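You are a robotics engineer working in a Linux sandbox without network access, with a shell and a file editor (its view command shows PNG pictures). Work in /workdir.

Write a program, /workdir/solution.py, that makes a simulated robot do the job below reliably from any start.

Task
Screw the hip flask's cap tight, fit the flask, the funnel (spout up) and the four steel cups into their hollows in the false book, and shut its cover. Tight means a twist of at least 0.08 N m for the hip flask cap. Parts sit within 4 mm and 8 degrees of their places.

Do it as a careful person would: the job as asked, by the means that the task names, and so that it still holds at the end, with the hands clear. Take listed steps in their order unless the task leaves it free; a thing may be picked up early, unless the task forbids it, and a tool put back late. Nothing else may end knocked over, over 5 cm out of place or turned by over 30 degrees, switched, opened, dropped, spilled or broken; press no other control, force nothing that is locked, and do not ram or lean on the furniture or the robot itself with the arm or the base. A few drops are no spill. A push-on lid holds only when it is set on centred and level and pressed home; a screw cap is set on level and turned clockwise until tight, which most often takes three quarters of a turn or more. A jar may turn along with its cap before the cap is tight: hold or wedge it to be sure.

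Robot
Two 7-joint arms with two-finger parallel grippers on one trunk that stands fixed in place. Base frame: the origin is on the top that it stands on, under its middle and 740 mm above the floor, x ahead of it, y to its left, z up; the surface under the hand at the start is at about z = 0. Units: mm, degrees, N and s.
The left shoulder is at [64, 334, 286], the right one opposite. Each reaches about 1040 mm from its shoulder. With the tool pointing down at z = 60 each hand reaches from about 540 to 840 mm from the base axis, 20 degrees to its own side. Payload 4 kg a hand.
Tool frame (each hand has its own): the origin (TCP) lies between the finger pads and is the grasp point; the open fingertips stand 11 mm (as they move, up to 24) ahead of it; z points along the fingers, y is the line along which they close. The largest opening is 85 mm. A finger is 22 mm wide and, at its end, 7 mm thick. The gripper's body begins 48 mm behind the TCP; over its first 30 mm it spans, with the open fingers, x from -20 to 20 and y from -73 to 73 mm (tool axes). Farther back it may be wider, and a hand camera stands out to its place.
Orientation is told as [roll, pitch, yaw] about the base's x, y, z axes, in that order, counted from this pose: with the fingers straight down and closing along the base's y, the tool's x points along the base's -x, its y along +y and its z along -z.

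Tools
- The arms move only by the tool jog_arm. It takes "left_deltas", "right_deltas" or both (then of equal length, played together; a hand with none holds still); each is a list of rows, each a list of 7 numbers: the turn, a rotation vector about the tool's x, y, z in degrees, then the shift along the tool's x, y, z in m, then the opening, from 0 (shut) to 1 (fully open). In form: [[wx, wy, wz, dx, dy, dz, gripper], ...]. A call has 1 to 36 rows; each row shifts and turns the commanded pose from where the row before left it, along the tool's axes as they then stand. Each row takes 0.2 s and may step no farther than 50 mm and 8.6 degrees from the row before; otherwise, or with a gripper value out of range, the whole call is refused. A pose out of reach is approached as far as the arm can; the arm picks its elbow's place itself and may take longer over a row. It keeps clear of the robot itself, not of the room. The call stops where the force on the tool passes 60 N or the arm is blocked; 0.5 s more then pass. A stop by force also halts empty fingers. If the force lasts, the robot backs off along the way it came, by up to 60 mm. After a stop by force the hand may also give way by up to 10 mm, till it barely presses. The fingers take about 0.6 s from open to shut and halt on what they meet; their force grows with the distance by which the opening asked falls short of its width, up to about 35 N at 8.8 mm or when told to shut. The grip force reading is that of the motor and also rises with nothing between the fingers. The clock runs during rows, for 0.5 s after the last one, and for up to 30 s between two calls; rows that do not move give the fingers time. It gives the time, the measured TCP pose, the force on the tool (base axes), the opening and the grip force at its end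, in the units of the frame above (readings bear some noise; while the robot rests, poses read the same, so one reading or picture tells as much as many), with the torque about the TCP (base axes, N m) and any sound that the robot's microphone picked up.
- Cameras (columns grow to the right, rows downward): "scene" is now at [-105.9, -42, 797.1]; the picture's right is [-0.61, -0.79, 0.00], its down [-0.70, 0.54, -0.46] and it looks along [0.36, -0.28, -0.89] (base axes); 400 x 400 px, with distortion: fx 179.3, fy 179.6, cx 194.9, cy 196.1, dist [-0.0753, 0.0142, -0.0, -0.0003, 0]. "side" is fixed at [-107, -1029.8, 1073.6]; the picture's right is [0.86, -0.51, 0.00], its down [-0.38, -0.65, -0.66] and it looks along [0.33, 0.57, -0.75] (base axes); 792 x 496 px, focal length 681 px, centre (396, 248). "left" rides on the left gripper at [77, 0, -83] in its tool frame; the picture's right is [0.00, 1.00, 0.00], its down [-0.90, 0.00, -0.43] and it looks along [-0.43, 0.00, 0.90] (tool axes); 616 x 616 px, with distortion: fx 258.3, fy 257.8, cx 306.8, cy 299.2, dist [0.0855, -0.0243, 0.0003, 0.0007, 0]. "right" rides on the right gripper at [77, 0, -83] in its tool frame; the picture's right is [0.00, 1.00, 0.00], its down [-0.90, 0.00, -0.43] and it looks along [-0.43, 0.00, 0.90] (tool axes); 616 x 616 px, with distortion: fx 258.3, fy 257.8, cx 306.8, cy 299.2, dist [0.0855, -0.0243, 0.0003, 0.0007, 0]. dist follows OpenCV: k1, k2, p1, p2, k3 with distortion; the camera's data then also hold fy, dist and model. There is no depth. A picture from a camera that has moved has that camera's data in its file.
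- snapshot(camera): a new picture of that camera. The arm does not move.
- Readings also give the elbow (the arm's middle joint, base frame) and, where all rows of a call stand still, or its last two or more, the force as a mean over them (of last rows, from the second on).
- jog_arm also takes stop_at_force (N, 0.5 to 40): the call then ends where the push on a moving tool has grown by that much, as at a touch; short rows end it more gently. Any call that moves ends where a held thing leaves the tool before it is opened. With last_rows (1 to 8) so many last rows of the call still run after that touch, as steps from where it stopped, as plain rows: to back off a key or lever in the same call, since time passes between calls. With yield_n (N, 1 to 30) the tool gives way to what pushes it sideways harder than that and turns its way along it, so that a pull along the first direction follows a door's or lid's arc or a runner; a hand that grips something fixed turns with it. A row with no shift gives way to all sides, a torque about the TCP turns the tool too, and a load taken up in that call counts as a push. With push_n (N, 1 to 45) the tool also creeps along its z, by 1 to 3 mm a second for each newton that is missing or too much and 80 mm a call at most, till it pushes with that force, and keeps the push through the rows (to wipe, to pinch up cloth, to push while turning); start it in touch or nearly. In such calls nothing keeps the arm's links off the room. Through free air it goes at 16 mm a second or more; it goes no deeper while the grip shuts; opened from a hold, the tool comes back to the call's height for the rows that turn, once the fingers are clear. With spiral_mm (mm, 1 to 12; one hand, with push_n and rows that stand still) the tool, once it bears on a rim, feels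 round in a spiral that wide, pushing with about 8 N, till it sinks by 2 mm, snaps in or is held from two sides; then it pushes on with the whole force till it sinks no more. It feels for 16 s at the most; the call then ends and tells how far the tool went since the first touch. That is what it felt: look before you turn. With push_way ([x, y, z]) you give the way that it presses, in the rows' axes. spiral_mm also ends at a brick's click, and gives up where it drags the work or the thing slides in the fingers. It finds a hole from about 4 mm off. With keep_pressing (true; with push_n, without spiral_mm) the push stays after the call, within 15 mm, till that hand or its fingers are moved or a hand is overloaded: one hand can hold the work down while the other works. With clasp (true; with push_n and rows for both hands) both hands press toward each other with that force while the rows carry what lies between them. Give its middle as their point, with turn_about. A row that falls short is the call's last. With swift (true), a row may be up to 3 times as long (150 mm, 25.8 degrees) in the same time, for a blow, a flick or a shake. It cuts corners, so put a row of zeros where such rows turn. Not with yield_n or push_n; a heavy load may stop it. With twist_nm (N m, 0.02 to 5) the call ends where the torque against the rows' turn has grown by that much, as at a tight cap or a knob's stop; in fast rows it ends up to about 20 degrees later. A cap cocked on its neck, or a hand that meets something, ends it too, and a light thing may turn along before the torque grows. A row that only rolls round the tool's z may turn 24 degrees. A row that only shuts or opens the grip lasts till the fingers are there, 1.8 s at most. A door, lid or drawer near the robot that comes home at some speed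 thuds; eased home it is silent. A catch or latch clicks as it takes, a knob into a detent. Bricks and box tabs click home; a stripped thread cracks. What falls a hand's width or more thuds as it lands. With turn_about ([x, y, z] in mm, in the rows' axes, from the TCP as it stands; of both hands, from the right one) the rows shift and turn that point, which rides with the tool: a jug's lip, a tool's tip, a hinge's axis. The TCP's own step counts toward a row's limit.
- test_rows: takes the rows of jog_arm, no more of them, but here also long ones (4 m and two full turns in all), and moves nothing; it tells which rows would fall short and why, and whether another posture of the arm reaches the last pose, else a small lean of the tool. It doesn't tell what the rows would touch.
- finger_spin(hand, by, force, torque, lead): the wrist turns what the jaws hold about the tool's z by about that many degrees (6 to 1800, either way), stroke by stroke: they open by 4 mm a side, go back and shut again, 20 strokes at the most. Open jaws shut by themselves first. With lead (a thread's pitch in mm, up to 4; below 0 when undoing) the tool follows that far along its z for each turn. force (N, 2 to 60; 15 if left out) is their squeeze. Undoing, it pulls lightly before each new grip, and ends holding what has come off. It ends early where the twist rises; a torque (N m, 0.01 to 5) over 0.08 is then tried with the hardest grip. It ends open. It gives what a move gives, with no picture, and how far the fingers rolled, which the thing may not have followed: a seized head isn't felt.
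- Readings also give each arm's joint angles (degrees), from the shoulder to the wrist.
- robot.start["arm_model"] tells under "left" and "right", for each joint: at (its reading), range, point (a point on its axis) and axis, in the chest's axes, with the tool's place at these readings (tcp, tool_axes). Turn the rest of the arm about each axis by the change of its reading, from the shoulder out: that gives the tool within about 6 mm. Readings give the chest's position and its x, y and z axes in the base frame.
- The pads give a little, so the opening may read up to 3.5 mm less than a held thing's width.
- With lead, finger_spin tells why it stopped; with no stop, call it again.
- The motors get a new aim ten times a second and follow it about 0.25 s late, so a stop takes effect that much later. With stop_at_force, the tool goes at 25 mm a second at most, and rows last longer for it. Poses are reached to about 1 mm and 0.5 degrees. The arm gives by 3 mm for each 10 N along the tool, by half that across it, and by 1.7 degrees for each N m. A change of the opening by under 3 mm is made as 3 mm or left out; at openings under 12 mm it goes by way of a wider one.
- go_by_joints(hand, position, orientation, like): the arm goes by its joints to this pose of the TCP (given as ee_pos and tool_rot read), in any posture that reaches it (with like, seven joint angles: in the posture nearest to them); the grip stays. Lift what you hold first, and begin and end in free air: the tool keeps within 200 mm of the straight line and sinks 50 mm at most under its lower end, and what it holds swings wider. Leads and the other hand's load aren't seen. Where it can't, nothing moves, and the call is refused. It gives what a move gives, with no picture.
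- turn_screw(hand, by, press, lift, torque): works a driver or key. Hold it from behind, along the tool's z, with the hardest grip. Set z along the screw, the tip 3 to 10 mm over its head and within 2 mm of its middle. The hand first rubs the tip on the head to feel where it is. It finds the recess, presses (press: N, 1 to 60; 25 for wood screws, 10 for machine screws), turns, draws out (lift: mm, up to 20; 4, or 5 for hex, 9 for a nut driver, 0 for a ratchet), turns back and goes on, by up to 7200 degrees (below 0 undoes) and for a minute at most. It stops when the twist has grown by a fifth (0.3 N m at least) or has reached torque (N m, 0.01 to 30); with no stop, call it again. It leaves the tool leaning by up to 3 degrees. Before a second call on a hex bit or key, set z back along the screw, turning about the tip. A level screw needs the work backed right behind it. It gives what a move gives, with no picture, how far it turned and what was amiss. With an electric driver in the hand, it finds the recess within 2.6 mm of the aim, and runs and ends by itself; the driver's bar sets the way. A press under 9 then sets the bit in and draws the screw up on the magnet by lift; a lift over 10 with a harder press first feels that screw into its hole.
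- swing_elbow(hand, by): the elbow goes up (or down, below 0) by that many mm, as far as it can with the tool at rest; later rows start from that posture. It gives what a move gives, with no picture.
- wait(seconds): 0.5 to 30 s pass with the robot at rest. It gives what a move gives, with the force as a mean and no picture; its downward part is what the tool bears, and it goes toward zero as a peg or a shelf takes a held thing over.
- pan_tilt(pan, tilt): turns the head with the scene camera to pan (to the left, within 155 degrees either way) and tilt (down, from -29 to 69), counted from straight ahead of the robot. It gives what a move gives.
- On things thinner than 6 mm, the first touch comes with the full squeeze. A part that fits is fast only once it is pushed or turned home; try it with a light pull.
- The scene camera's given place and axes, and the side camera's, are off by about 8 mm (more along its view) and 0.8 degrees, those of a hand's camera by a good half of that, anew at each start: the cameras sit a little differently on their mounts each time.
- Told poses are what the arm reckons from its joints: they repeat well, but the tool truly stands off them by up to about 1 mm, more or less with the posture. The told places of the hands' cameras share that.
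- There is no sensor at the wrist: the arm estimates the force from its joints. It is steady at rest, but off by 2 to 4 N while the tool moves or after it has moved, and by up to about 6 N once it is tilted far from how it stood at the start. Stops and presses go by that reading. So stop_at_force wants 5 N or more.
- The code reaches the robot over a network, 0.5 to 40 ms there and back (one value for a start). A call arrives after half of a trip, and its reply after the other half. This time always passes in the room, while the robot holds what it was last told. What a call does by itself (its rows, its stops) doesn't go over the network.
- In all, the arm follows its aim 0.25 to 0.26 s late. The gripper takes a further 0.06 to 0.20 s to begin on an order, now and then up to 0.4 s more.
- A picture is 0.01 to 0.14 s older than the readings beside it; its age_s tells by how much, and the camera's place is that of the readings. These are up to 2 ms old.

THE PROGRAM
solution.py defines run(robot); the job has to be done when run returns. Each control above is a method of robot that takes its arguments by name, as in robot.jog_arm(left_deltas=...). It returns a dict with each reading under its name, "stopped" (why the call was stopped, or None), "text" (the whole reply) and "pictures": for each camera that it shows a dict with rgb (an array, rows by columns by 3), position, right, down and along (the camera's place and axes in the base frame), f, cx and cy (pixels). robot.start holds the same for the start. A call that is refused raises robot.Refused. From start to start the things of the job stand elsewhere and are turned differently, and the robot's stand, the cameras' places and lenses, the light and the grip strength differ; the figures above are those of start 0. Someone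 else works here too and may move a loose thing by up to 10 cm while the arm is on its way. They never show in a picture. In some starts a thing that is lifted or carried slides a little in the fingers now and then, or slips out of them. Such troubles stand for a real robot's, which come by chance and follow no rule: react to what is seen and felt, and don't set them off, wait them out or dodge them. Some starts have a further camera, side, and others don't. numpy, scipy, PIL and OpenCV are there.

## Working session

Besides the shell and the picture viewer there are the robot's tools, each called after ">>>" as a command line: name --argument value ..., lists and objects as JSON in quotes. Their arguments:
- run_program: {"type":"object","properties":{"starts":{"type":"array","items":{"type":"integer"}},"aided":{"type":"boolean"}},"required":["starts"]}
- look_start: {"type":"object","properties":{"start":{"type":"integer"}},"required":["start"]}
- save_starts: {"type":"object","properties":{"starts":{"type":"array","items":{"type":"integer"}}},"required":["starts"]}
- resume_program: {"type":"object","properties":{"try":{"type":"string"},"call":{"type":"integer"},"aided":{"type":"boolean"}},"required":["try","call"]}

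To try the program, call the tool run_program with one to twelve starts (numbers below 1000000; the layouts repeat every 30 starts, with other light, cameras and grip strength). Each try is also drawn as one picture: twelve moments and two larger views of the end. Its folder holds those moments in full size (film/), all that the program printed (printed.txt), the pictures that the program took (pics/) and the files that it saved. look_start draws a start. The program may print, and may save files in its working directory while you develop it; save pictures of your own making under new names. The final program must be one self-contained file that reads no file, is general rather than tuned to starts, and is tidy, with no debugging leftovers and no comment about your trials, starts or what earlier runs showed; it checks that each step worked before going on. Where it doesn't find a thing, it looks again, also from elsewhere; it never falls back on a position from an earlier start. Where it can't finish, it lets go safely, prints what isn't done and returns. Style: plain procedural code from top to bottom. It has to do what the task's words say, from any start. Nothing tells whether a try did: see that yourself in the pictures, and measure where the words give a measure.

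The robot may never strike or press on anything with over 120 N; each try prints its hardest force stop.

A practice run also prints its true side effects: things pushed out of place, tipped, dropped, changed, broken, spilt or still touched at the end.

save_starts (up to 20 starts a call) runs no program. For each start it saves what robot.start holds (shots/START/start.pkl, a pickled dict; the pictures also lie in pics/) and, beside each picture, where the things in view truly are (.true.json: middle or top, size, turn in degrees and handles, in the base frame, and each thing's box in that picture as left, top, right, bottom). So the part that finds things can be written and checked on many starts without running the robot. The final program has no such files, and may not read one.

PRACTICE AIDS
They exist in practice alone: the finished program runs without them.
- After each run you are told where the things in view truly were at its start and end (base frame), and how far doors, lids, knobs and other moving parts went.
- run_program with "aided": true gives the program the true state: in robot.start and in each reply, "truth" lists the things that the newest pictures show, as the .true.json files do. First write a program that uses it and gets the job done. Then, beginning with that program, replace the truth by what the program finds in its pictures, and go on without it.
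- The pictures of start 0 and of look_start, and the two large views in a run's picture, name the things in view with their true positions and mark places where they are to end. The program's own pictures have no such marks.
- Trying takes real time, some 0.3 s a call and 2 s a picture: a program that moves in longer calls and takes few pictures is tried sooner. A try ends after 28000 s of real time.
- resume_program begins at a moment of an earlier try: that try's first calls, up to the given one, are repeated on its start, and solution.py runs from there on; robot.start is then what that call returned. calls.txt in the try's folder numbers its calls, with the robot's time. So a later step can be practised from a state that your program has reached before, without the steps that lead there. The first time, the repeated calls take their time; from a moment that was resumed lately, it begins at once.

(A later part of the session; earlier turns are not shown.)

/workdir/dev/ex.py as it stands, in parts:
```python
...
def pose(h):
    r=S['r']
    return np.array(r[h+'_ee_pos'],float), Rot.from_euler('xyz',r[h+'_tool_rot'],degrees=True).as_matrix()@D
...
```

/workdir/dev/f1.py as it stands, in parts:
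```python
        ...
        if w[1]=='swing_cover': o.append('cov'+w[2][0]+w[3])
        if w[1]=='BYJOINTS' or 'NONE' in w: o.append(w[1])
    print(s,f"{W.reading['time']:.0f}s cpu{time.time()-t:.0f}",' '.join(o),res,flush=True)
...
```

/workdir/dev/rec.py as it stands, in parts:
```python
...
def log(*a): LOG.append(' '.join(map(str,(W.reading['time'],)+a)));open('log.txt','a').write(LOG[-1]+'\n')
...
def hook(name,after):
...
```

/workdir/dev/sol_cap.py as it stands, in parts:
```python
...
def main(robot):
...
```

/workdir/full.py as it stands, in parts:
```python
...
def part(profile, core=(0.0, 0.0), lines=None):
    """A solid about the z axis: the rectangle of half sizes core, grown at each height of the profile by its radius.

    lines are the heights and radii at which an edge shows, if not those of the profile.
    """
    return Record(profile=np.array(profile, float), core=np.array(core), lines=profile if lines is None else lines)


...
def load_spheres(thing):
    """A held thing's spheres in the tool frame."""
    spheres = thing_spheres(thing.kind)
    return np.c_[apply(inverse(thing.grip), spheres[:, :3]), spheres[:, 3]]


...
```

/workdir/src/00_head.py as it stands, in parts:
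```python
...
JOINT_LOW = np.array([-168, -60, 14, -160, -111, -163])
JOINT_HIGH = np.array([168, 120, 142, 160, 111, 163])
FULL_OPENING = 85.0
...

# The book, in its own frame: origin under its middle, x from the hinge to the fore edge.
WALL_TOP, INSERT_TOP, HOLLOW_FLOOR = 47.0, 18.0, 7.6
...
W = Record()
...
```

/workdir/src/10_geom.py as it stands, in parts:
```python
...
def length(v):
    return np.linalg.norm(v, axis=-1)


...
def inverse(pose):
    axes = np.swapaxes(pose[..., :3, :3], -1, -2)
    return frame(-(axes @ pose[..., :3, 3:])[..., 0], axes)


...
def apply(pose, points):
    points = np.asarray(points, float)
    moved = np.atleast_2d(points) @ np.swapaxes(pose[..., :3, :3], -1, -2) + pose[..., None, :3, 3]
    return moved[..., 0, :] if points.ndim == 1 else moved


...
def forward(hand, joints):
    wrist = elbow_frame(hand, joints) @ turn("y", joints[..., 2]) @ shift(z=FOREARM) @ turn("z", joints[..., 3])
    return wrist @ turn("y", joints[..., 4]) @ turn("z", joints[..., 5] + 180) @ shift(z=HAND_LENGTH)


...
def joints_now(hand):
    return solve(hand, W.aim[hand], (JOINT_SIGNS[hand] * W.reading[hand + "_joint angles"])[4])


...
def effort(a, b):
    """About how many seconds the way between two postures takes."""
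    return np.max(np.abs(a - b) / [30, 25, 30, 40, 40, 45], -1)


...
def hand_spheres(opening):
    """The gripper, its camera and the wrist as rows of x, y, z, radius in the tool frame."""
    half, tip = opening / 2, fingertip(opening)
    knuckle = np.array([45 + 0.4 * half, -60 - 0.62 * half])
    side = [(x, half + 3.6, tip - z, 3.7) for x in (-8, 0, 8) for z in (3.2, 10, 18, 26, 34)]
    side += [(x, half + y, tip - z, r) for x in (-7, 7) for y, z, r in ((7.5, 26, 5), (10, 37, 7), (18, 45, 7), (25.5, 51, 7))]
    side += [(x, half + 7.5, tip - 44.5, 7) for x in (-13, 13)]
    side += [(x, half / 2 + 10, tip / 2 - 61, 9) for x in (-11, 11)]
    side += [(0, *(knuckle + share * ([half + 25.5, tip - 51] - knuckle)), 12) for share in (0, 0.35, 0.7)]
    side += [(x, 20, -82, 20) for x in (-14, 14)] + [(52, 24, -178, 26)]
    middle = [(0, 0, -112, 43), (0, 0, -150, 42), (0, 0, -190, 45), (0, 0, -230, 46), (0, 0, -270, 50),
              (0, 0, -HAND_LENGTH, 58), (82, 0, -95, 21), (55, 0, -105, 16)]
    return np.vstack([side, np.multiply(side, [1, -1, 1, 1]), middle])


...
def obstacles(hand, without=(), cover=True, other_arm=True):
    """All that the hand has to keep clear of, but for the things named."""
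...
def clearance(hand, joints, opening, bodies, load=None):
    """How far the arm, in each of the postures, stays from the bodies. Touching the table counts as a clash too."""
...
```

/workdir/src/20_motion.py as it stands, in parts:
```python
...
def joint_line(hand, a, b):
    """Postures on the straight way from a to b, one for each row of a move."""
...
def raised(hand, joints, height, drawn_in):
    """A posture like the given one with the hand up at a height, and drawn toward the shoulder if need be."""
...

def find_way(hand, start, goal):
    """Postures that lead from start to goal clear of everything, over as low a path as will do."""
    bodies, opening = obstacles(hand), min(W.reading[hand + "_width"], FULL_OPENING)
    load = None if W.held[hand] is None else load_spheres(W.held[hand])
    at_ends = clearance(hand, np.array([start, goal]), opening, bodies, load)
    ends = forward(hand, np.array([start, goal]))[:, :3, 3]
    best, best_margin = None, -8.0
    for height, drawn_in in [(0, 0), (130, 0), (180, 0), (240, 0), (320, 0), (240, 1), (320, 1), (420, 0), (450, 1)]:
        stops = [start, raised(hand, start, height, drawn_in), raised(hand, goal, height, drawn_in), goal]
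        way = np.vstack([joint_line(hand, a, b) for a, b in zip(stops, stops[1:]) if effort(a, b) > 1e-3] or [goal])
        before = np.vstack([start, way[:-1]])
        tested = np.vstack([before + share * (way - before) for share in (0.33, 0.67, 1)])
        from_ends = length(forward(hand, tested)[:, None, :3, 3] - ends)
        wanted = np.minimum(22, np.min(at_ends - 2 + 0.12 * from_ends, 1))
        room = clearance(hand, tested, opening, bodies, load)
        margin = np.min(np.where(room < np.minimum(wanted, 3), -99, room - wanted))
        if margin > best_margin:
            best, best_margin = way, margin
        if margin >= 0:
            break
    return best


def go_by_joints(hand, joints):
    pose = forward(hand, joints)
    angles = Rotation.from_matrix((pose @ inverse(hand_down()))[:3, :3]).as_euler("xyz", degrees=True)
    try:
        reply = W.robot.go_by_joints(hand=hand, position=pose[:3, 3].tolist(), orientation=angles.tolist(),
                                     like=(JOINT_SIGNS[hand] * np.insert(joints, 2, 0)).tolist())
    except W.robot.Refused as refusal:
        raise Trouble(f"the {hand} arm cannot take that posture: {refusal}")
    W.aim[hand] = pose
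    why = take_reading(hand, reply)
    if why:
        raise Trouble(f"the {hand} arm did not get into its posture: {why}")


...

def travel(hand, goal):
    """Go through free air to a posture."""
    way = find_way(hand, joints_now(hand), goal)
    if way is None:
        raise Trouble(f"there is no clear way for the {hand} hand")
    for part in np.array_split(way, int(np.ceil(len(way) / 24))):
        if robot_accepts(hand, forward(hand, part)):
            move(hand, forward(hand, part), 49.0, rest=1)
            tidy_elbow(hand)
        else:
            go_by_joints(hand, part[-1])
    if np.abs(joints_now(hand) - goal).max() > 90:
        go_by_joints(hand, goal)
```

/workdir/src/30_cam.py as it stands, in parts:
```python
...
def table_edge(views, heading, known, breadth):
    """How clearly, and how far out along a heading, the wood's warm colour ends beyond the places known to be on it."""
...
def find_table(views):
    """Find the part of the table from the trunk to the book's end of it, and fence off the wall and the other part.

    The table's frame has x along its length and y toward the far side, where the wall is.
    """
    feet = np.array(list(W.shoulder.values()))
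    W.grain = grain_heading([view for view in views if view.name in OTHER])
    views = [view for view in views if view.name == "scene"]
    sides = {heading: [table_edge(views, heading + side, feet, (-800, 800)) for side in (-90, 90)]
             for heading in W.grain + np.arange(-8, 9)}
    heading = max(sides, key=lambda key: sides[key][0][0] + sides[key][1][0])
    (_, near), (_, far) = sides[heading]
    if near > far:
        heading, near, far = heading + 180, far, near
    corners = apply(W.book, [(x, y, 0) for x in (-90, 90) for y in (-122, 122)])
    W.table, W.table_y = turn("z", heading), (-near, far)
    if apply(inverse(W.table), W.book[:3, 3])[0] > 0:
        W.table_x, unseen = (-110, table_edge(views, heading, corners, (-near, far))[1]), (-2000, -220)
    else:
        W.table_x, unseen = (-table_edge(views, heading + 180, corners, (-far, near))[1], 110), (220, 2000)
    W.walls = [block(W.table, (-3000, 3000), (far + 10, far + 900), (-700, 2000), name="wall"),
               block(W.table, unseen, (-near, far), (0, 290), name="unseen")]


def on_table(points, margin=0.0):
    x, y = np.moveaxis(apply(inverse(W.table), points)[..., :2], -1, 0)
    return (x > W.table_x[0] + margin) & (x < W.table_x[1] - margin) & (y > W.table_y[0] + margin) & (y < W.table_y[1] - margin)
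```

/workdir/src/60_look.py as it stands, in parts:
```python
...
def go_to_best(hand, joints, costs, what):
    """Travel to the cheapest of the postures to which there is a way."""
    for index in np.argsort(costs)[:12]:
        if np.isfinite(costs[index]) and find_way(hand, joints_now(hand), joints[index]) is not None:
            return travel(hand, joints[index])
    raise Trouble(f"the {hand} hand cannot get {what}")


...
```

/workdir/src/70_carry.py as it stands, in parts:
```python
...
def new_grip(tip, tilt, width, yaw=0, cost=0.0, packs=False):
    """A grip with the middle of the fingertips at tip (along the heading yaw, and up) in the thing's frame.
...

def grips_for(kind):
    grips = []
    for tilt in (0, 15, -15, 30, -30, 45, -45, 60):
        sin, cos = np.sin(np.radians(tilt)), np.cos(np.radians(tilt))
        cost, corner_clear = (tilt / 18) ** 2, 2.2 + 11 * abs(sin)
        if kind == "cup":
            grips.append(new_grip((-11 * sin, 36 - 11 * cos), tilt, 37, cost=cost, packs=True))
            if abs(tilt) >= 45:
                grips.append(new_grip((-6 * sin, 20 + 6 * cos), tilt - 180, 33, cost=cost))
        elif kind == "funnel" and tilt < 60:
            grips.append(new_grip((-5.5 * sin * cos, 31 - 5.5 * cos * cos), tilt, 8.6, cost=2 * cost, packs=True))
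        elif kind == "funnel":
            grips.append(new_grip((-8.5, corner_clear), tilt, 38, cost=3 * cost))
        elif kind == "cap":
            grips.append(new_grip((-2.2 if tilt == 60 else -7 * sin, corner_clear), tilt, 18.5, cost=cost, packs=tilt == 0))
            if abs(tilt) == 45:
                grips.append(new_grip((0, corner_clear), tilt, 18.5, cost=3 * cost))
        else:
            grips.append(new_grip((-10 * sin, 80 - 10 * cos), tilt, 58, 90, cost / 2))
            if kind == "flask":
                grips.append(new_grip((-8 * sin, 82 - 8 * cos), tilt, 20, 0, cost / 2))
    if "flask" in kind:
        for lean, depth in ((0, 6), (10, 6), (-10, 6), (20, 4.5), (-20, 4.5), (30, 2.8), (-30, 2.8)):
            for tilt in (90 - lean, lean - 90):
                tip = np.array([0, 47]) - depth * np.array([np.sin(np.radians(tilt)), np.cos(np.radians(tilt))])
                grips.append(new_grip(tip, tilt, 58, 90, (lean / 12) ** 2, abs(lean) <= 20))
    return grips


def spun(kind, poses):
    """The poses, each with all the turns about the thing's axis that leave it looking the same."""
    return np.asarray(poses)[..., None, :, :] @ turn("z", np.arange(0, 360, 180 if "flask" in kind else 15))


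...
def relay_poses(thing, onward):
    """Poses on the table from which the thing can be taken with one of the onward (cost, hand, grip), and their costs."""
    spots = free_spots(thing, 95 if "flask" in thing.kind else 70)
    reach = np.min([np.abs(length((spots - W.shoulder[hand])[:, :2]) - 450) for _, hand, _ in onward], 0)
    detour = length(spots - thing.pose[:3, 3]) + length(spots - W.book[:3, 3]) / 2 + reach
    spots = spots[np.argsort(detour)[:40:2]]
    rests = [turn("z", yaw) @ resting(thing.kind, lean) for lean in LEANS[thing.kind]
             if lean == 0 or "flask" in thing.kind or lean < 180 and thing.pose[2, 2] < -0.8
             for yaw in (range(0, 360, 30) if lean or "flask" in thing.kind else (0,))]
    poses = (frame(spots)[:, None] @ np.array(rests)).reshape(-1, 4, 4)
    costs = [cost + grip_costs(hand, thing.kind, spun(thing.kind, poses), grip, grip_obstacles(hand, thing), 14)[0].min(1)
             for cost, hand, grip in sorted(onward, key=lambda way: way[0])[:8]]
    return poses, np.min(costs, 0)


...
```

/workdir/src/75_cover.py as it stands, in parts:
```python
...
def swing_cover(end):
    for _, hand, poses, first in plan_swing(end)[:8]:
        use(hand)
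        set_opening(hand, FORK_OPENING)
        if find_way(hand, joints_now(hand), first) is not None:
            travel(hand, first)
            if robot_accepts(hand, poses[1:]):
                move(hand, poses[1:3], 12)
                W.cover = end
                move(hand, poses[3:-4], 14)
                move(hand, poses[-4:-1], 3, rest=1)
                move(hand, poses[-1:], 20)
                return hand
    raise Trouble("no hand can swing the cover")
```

```bash
cd /workdir
python3 - <<'E'
s=open('src/10_geom.py').read()
s=s.replace("((7.5, 26, 5), (10, 37, 7),","((7.5, 26, 5.5), (7.5, 37, 6.5),")
open('src/10_geom.py','w').write(s)

s=open('src/30_cam.py').read()
a=s.index('    if apply(inverse(W.table), W.book[:3, 3])[0] > 0');b=s.index('    W.walls = ')
s=s[:a]+'''    way = np.sign(apply(inverse(W.table), W.book[:3, 3])[0])
    end = table_edge(views, heading + 90 - 90 * way, corners, np.sort(way * np.array(W.table_y)))[1]
    start = min(end - WORK_LENGTH, -110)
    W.table_x, unseen = np.sort([way * start, way * end]), np.sort([way * (start - 110), way * -2000])
'''+s[b:]
s=s.replace("Find the part of the table from the trunk to the book's end of it, and fence off the wall and the other part.","Find the end of the table on which the book lies, and fence off the wall and the table's other end.")
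open('src/30_cam.py','w').write(s)
s=open('src/00_head.py').read()
s=s.replace("# The book, in its own","WORK_LENGTH = 1200.0\n\n# The book, in its own")
open('src/00_head.py','w').write(s)

s=open('src/70_carry.py').read()
a=s.index('def grips_for');b=s.index('def spun')
s=s[:a]+'''def past(height, depth, tilt):
    """Where the fingertips are when they reach depth beyond a height on the thing's axis."""
    return -depth * np.sin(np.radians(tilt)), height - depth * np.cos(np.radians(tilt))


def grips_for(kind):
    """The grips from above, more or less tilted, and those from the side by which a thing is turned over."""
    tilts = {tilt: (tilt / 18) ** 2 for tilt in (0, 15, -15, 30, -30, 45, -45)}
    if kind == "cup":
        return ([new_grip(past(36, 11, tilt), tilt, 37, 0, cost, True) for tilt, cost in {**tilts, 60: 12}.items()]
                + [new_grip(past(36, 11, tilt), tilt, 37, 0, 9) for tilt in (85, -85)]
                + [new_grip(past(20, 6, tilt), tilt, 33, 0, 9) for tilt in (120, 135, -135)])
    if kind == "funnel":
        return ([new_grip(past(31, 5.5 * np.cos(np.radians(tilt)), tilt), tilt, 8.6, 0, 2 * cost, True) for tilt, cost in tilts.items()]
                + [new_grip((-8.5, 11.7), 60, 38, 0, 30)] + [new_grip(past(4, 8, tilt), tilt, 38, 0, 9) for tilt in (110, -110)])
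    if kind == "cap":
        sines = {tilt: np.sin(np.radians(tilt)) for tilt in tilts}
        return ([new_grip((-7 * sines[tilt], 2.4 + 11 * abs(sines[tilt])), tilt, 18.5, 0, cost, tilt == 0) for tilt, cost in tilts.items()]
                + [new_grip((side * x, z), side * tilt, 18.5, 0, cost) for side in (1, -1)
                   for x, z, tilt, cost in ((0, 10, 45, 18), (-2.2, 11.7, 60, 9), (-6.5, 7.5, 90, 4), (-2.2, 3.3, 120, 9))])
    return ([new_grip(past(80, 10, tilt), tilt, 58, 90, cost / 2) for tilt, cost in {**tilts, 60: 12}.items()]
            + [new_grip(past(82, 8, tilt), tilt, 20, 0, cost / 2) for tilt, cost in tilts.items() if kind == "flask"]
            + [new_grip(past(47, depth, side * (90 - lean)), side * (90 - lean), 58, 90, (lean / 12) ** 2, abs(lean) <= 20)
               for lean, depth in ((0, 6), (10, 6), (-10, 6), (20, 4.5), (-20, 4.5), (30, 2.8), (-30, 2.8)) for side in (1, -1)])


'''+s[b:]
s=s.replace('lean < 180 and thing.pose[2, 2] < -0.8','lean < 180 and thing.pose[2, 2] < 0.8')
open('src/70_carry.py','w').write(s)

s=open('src/20_motion.py').read()
a=s.index('def find_way');b=s.index('def go_by_joints')
s=s[:a]+'''def way_through(hand, stops):
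    return np.vstack([joint_line(hand, a, b) for a, b in zip(stops, stops[1:]) if effort(a, b) > 1e-3] or [stops[-1]])


def detour(start, goal, margin_of):
    """Stops between two postures, found by growing a tree of random clear steps from each till the two can be joined."""
    dice, trees = np.random.default_rng(0), ([[start]], [[goal]])
    for count in range(240):
        own, other = trees[count % 2], trees[1 - count % 2]
        wish = np.clip(dice.normal(start + dice.random() * (goal - start), (25, 25, 25, 30, 30, 40)), JOINT_LOW, JOINT_HIGH)
        branch = min(own, key=lambda stops: effort(stops[-1], wish))
        stop = branch[-1] + (wish - branch[-1]) / max(effort(branch[-1], wish) / 0.8, 1)
        if margin_of([branch[-1], stop]) >= 0:
            own.append(branch + [stop])
            rest = min(other, key=lambda stops: effort(stops[-1], stop))
            if margin_of([stop, rest[-1]]) >= 0:
                stops = (own[-1] + rest[::-1])[::1 - 2 * (count % 2)]
                for i in range(len(stops) - 2, 0, -1):
                    if margin_of([stops[i - 1], stops[i + 1]]) >= 0:
                        del stops[i]
                return stops
    return None


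def find_way(hand, goal):
    """Postures that lead to the goal clear of everything, over as low a path as will do."""
    start, bodies, opening = joints_now(hand), obstacles(hand), min(W.reading[hand + "_width"], FULL_OPENING)
    load = None if W.held[hand] is None else load_spheres(W.held[hand])
    at_ends = clearance(hand, np.array([start, goal]), opening, bodies, load)
    ends = forward(hand, np.array([start, goal]))[:, :3, 3]

    def margin_of(stops):
        way = way_through(hand, stops)
        before = np.vstack([stops[0], way[:-1]])
        tested = np.vstack([before + share * (way - before) for share in (0.33, 0.67, 1)])
        places = forward(hand, tested)[:, :3, 3]
        wanted = np.minimum(22, np.min(at_ends - 2 + 0.12 * length(places[:, None] - ends), 1))
        room = clearance(hand, tested, opening, bodies, load)
        astray = (places[:, 2] < min(ends[:, 2].min() - 8, 70)) | ~on_table(places, -250)
        return np.min(np.where((room < np.minimum(wanted, 3)) | astray, -99, room - wanted))

    best, best_margin = None, -8.0
    for height, drawn_in in [(0, 0), (130, 0), (180, 0), (240, 0), (320, 0), (240, 1), (320, 1)]:
        stops = [start, raised(hand, start, height, drawn_in), raised(hand, goal, height, drawn_in), goal]
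        margin = margin_of(stops)
        if margin > best_margin:
            best, best_margin = stops, margin
        if margin >= 0:
            break
    best = best or detour(start, goal, margin_of)
    return way_through(hand, best) if best else None


'''+s[b:]
s=s.replace('''def travel(hand, goal):
    """Go through free air to a posture."""
    way = find_way(hand, joints_now(hand), goal)
''','''def travel(hand, goal, way=None):
    """Go through free air to a posture."""
    way = find_way(hand, goal) if way is None else way
''')
open('src/20_motion.py','w').write(s)
s=open('src/60_look.py').read()
s=s.replace('''    for index in np.argsort(costs)[:12]:
        if np.isfinite(costs[index]) and find_way(hand, joints_now(hand), joints[index]) is not None:
            return travel(hand, joints[index])''','''    for index in np.argsort(costs)[:min(np.isfinite(costs).sum(), 6)]:
        way = find_way(hand, joints[index])
        if way is not None:
            return travel(hand, joints[index], way)''')
open('src/60_look.py','w').write(s)
s=open('src/75_cover.py').read()
s=s.replace('''        if find_way(hand, joints_now(hand), first) is not None:
            travel(hand, first)''','''        way = find_way(hand, first)
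        if way is not None:
            travel(hand, first, way)''')
open('src/75_cover.py','w').write(s)
s=open('dev/rec.py').read()
s+='''hook('detour',lambda r,a,b,m:f"{'NOWAY' if r is None else len(r)} {a} {b}")
'''
open('dev/rec.py','w').write(s)
s=open('dev/f1.py').read()
s=s.replace("if w[1]=='BYJOINTS' or","if w[1]=='detour': o.append('~'+w[2])\n        if w[1]=='BYJOINTS' or")
open('dev/f1.py','w').write(s)
E
sh dev/build.sh; cd dev; cat > fall.sh <<'E'
cd /workdir/dev; export OMP_NUM_THREADS=1 OPENBLAS_NUM_THREADS=1; rm -f log.txt; (python3 f1.py 0 >/tmp/a 2>&1 & python3 f1.py 1 >/tmp/b 2>&1; wait); sort -n /tmp/a /tmp/b
E
sh fall.sh
```

```text
0 89s cpu4 RF-15 LF80 Rc0 FAIL there is no way to move the capped flask ['pack', 'carry', 'plan_carry']
1 249s cpu12 ~NOWAY ~NOWAY ~NOWAY Rc-15 RF-15 LF80 Rc0 ~NOWAY RG0 LG80 RN-15 Ru-15 Ru-15 ~6 Ru-30 ~NOWAY FAIL there is no clear way for the right hand ['pack', 'carry', 'make_move', 'set_down', 'travel']
2 316s cpu14 ~NOWAY RF-15 LF80 Rc0 ~NOWAY RG0 LG80 LN-30 ~3 Lu15 ~5 Lu15 ~4 ~NOWAY Ru0 covr91.0 ~3 Lu0 ~5 ~NOWAY ~4 covr3.5 ok
3 290s cpu10 RF15 LF-62 ~4 BYJOINTS Rc0 ~5 LG-60 LG-90 ~NOWAY ~4 RN0 Ru15 Ru-15 Ru-15 Ru-30 covr3.5 ok
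4 277s cpu8 ~NOWAY RF80 ~NOWAY LF-62 Rc0 ~3 RG80 RN0 Ru0 Ru0 Ru-30 Lu-30 covr3.5 ok
5 283s cpu7 ~NOWAY RF-15 LF-62 Rc0 LG70 LG90 RN0 Ru-15 Ru-15 Ru-15 Lu0 ~3 covr3.5 ok
6 286s cpu10 RF0 LF80 Rc0 ~NOWAY ~NOWAY ~NOWAY RG0 RG80 RN0 Ru0 Ru0 Ru-30 covr91.0 Ru-30 covr3.5 ok
7 51s cpu11 Rc90 Rc60 FAIL there is no way to move the flask ['hold_flask', 'carry', 'plan_carry']
8 286s cpu7 ~3 RF-15 ~3 LF80 Rc0 ~4 RG0 RG80 RN0 Ru0 Ru0 Ru-30 Ru-45 covr3.5 ok
9 260s cpu7 RF0 LF-62 Rc0 ~NOWAY RG0 RG80 RN0 Ru0 Ru-15 Ru-15 Ru-30 covr3.5 ok
10 297s cpu12 ~NOWAY ~NOWAY ~NOWAY RF0 LF80 Rc0 ~NOWAY ~4 RG0 LG80 LN-15 Lu0 ~4 Lu15 ~3 Ru0 covr91.0 Ru-15 covr3.5 ok
11 305s cpu9 ~NOWAY RF0 LF80 Rc0 ~NOWAY RG0 LG80 ~NOWAY RN-15 Ru0 Ru-15 Ru-30 covr91.0 Ru-15 covr3.5 ok
12 220s cpu9 ~NOWAY RF0 LF80 Rc0 ~NOWAY ~NOWAY ~NOWAY RG80 RN0 Ru0 Ru-15 Ru-15 ~NOWAY FAIL there is no clear way for the right hand ['pack', 'carry', 'make_move', 'tk', 'take', 'travel']
13 286s cpu10 ~NOWAY ~NOWAY ~NOWAY RF0 LF-62 ~4 BYJOINTS Rc0 ~3 RG0 RG80 RN0 Ru0 Ru15 Ru-15 Ru-30 covr3.5 ok
14 0s cpu5 ~NOWAY ~NOWAY ~NOWAY ~NOWAY ~NOWAY ~NOWAY FAIL the right hand cannot get out of the way ['use', 'park', 'go_to_best']
15 40s cpu6 ~NOWAY ~NOWAY ~NOWAY ~NOWAY ~NOWAY ~3 stations covr91.0 stations covr150.0 FAIL there is no place where both hands can work on the flask ['hold_flask']
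16 258s cpu10 ~NOWAY RF0 LF80 Rc0 ~NOWAY RG0 RG80 covr91.0 RN-15 Ru0 Ru-15 Ru0 ~4 Ru-30 ~NOWAY FAIL there is no clear way for the right hand ['pack', 'carry', 'make_move', 'set_down', 'travel']
17 292s cpu12 ~NOWAY ~NOWAY ~NOWAY ~NOWAY ~NOWAY RF0 ~5 LF-62 ~5 BYJOINTS Rc0 ~5 RG0 RG80 RN-30 Ru-15 Ru-15 Ru-15 Ru-15 covr3.5 ok
18 230s cpu10 ~NOWAY Rc-15 RF0 LF80 Rc0 ~NOWAY ~NOWAY ~NOWAY RG80 RN0 Ru0 Ru-15 Ru-15 ~NOWAY FAIL there is no clear way for the right hand ['pack', 'carry', 'make_move', 'tk', 'take', 'travel']
19 241s cpu10 RF-45 ~3 ~4 LF-62 ~4 BYJOINTS Rc0 ~NOWAY RG-60 RG-90 RN-15 Ru-15 Ru-15 Ru-15 ~NOWAY FAIL there is no clear way for the right hand ['pack', 'carry', 'make_move', 'tk', 'take', 'travel']
20 291s cpu8 RF0 LF-62 ~4 BYJOINTS Rc0 ~3 RG0 RG80 RN-15 Ru-15 Ru-15 Ru-30 Lu-30 ~3 covl3.5 ok
21 299s cpu9 ~NOWAY RF0 LF80 Rc0 ~NOWAY RG0 LG80 LN30 Lu-30 Ru-15 Ru0 covr91.0 Ru-30 ~4 covr3.5 ok
22 206s cpu16 ~NOWAY ~NOWAY ~NOWAY RF-15 ~NOWAY ~3 LF-62 Rc0 ~NOWAY ~NOWAY ~NOWAY ~NOWAY ~NOWAY RG15 RG80 RN0 Ru0 Ru0 ~NOWAY FAIL there is no clear way for the right hand ['pack', 'carry', 'make_move', 'tk', 'take', 'travel']
23 280s cpu10 RF0 LF80 Rc0 ~NOWAY ~NOWAY ~NOWAY RG15 LG80 ~NOWAY RN-15 Ru0 Ru0 Ru-15 Ru-30 covr3.5 ok
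24 305s cpu13 ~NOWAY ~NOWAY ~NOWAY RF0 LF80 Rc0 ~NOWAY ~NOWAY ~NOWAY ~4 RG0 RG80 RN0 Ru0 Ru-15 covr91.0 Ru-15 Ru-45 Ru-15 covr3.5 ok
25 296s cpu9 ~NOWAY RF0 LF80 Rc0 ~NOWAY RG15 LG80 ~NOWAY RN-15 Ru-15 Ru-15 Ru-15 Ru-30 covr3.5 ok
26 315s cpu9 ~NOWAY Rc-30 RF0 LF80 Rc0 ~NOWAY ~3 RG15 RG80 RN0 Ru-15 Ru-15 Ru-30 Lu-30 ~NOWAY covr3.5 ok
27 271s cpu11 ~NOWAY ~NOWAY ~NOWAY RF0 LF80 Rc0 ~NOWAY ~NOWAY ~NOWAY RG80 RN-15 Ru0 Ru0 Ru-30 Lu15 covr3.5 ok
28 277s cpu11 RF-30 ~4 LF80 ~4 Rc0 ~NOWAY RG15 RG80 RN0 Ru-15 Ru-15 ~4 Lu0 ~3 Ru-30 ~NOWAY FAIL there is no clear way for the right hand ['pack', 'carry', 'make_move', 'set_down', 'travel']
29 307s cpu11 covr91.0 RF0 ~3 LF80 Rc0 ~NOWAY ~NOWAY ~NOWAY covr150.0 RG0 RG80 RN-15 Ru-15 Ru-15 Ru-30 Ru-45 covr3.5 ok
```

```bash
cd /workdir && wc -l src/*.py dev/*
```

```text
     40 src/00_head.py
    270 src/10_geom.py
    178 src/20_motion.py
    127 src/30_cam.py
    109 src/40_book.py
    112 src/45_things.py
    132 src/50_find.py
    215 src/60_look.py
    302 src/70_carry.py
     63 src/75_cover.py
    114 src/80_cap.py
     22 src/85_pack.py
     15 src/90_run.py
      0 dev/__pycache__
      1 dev/build.sh
     19 dev/cam.py
     54 dev/ex.py
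     35 dev/ex2.py
     24 dev/f1.py
      7 dev/f2.py
     40 dev/fake.py
      1 dev/fall.sh
     19 dev/lay.py
     13 dev/lay2.py
      8 dev/lay3.py
    675 dev/log.txt
      9 dev/m1.py
     62 dev/m2.py
     15 dev/m3.py
     30 dev/m4.py
     15 dev/mont.py
     42 dev/off.py
     74 dev/rec.py
     22 dev/sol_cap.py
     12 dev/t1.py
     11 dev/t2.py
      8 dev/t3.py
     11 dev/t4.py
     11 dev/t5.py
     25 dev/t6.py
   2942 totalwc: dev/__pycache__: Is a directory
```

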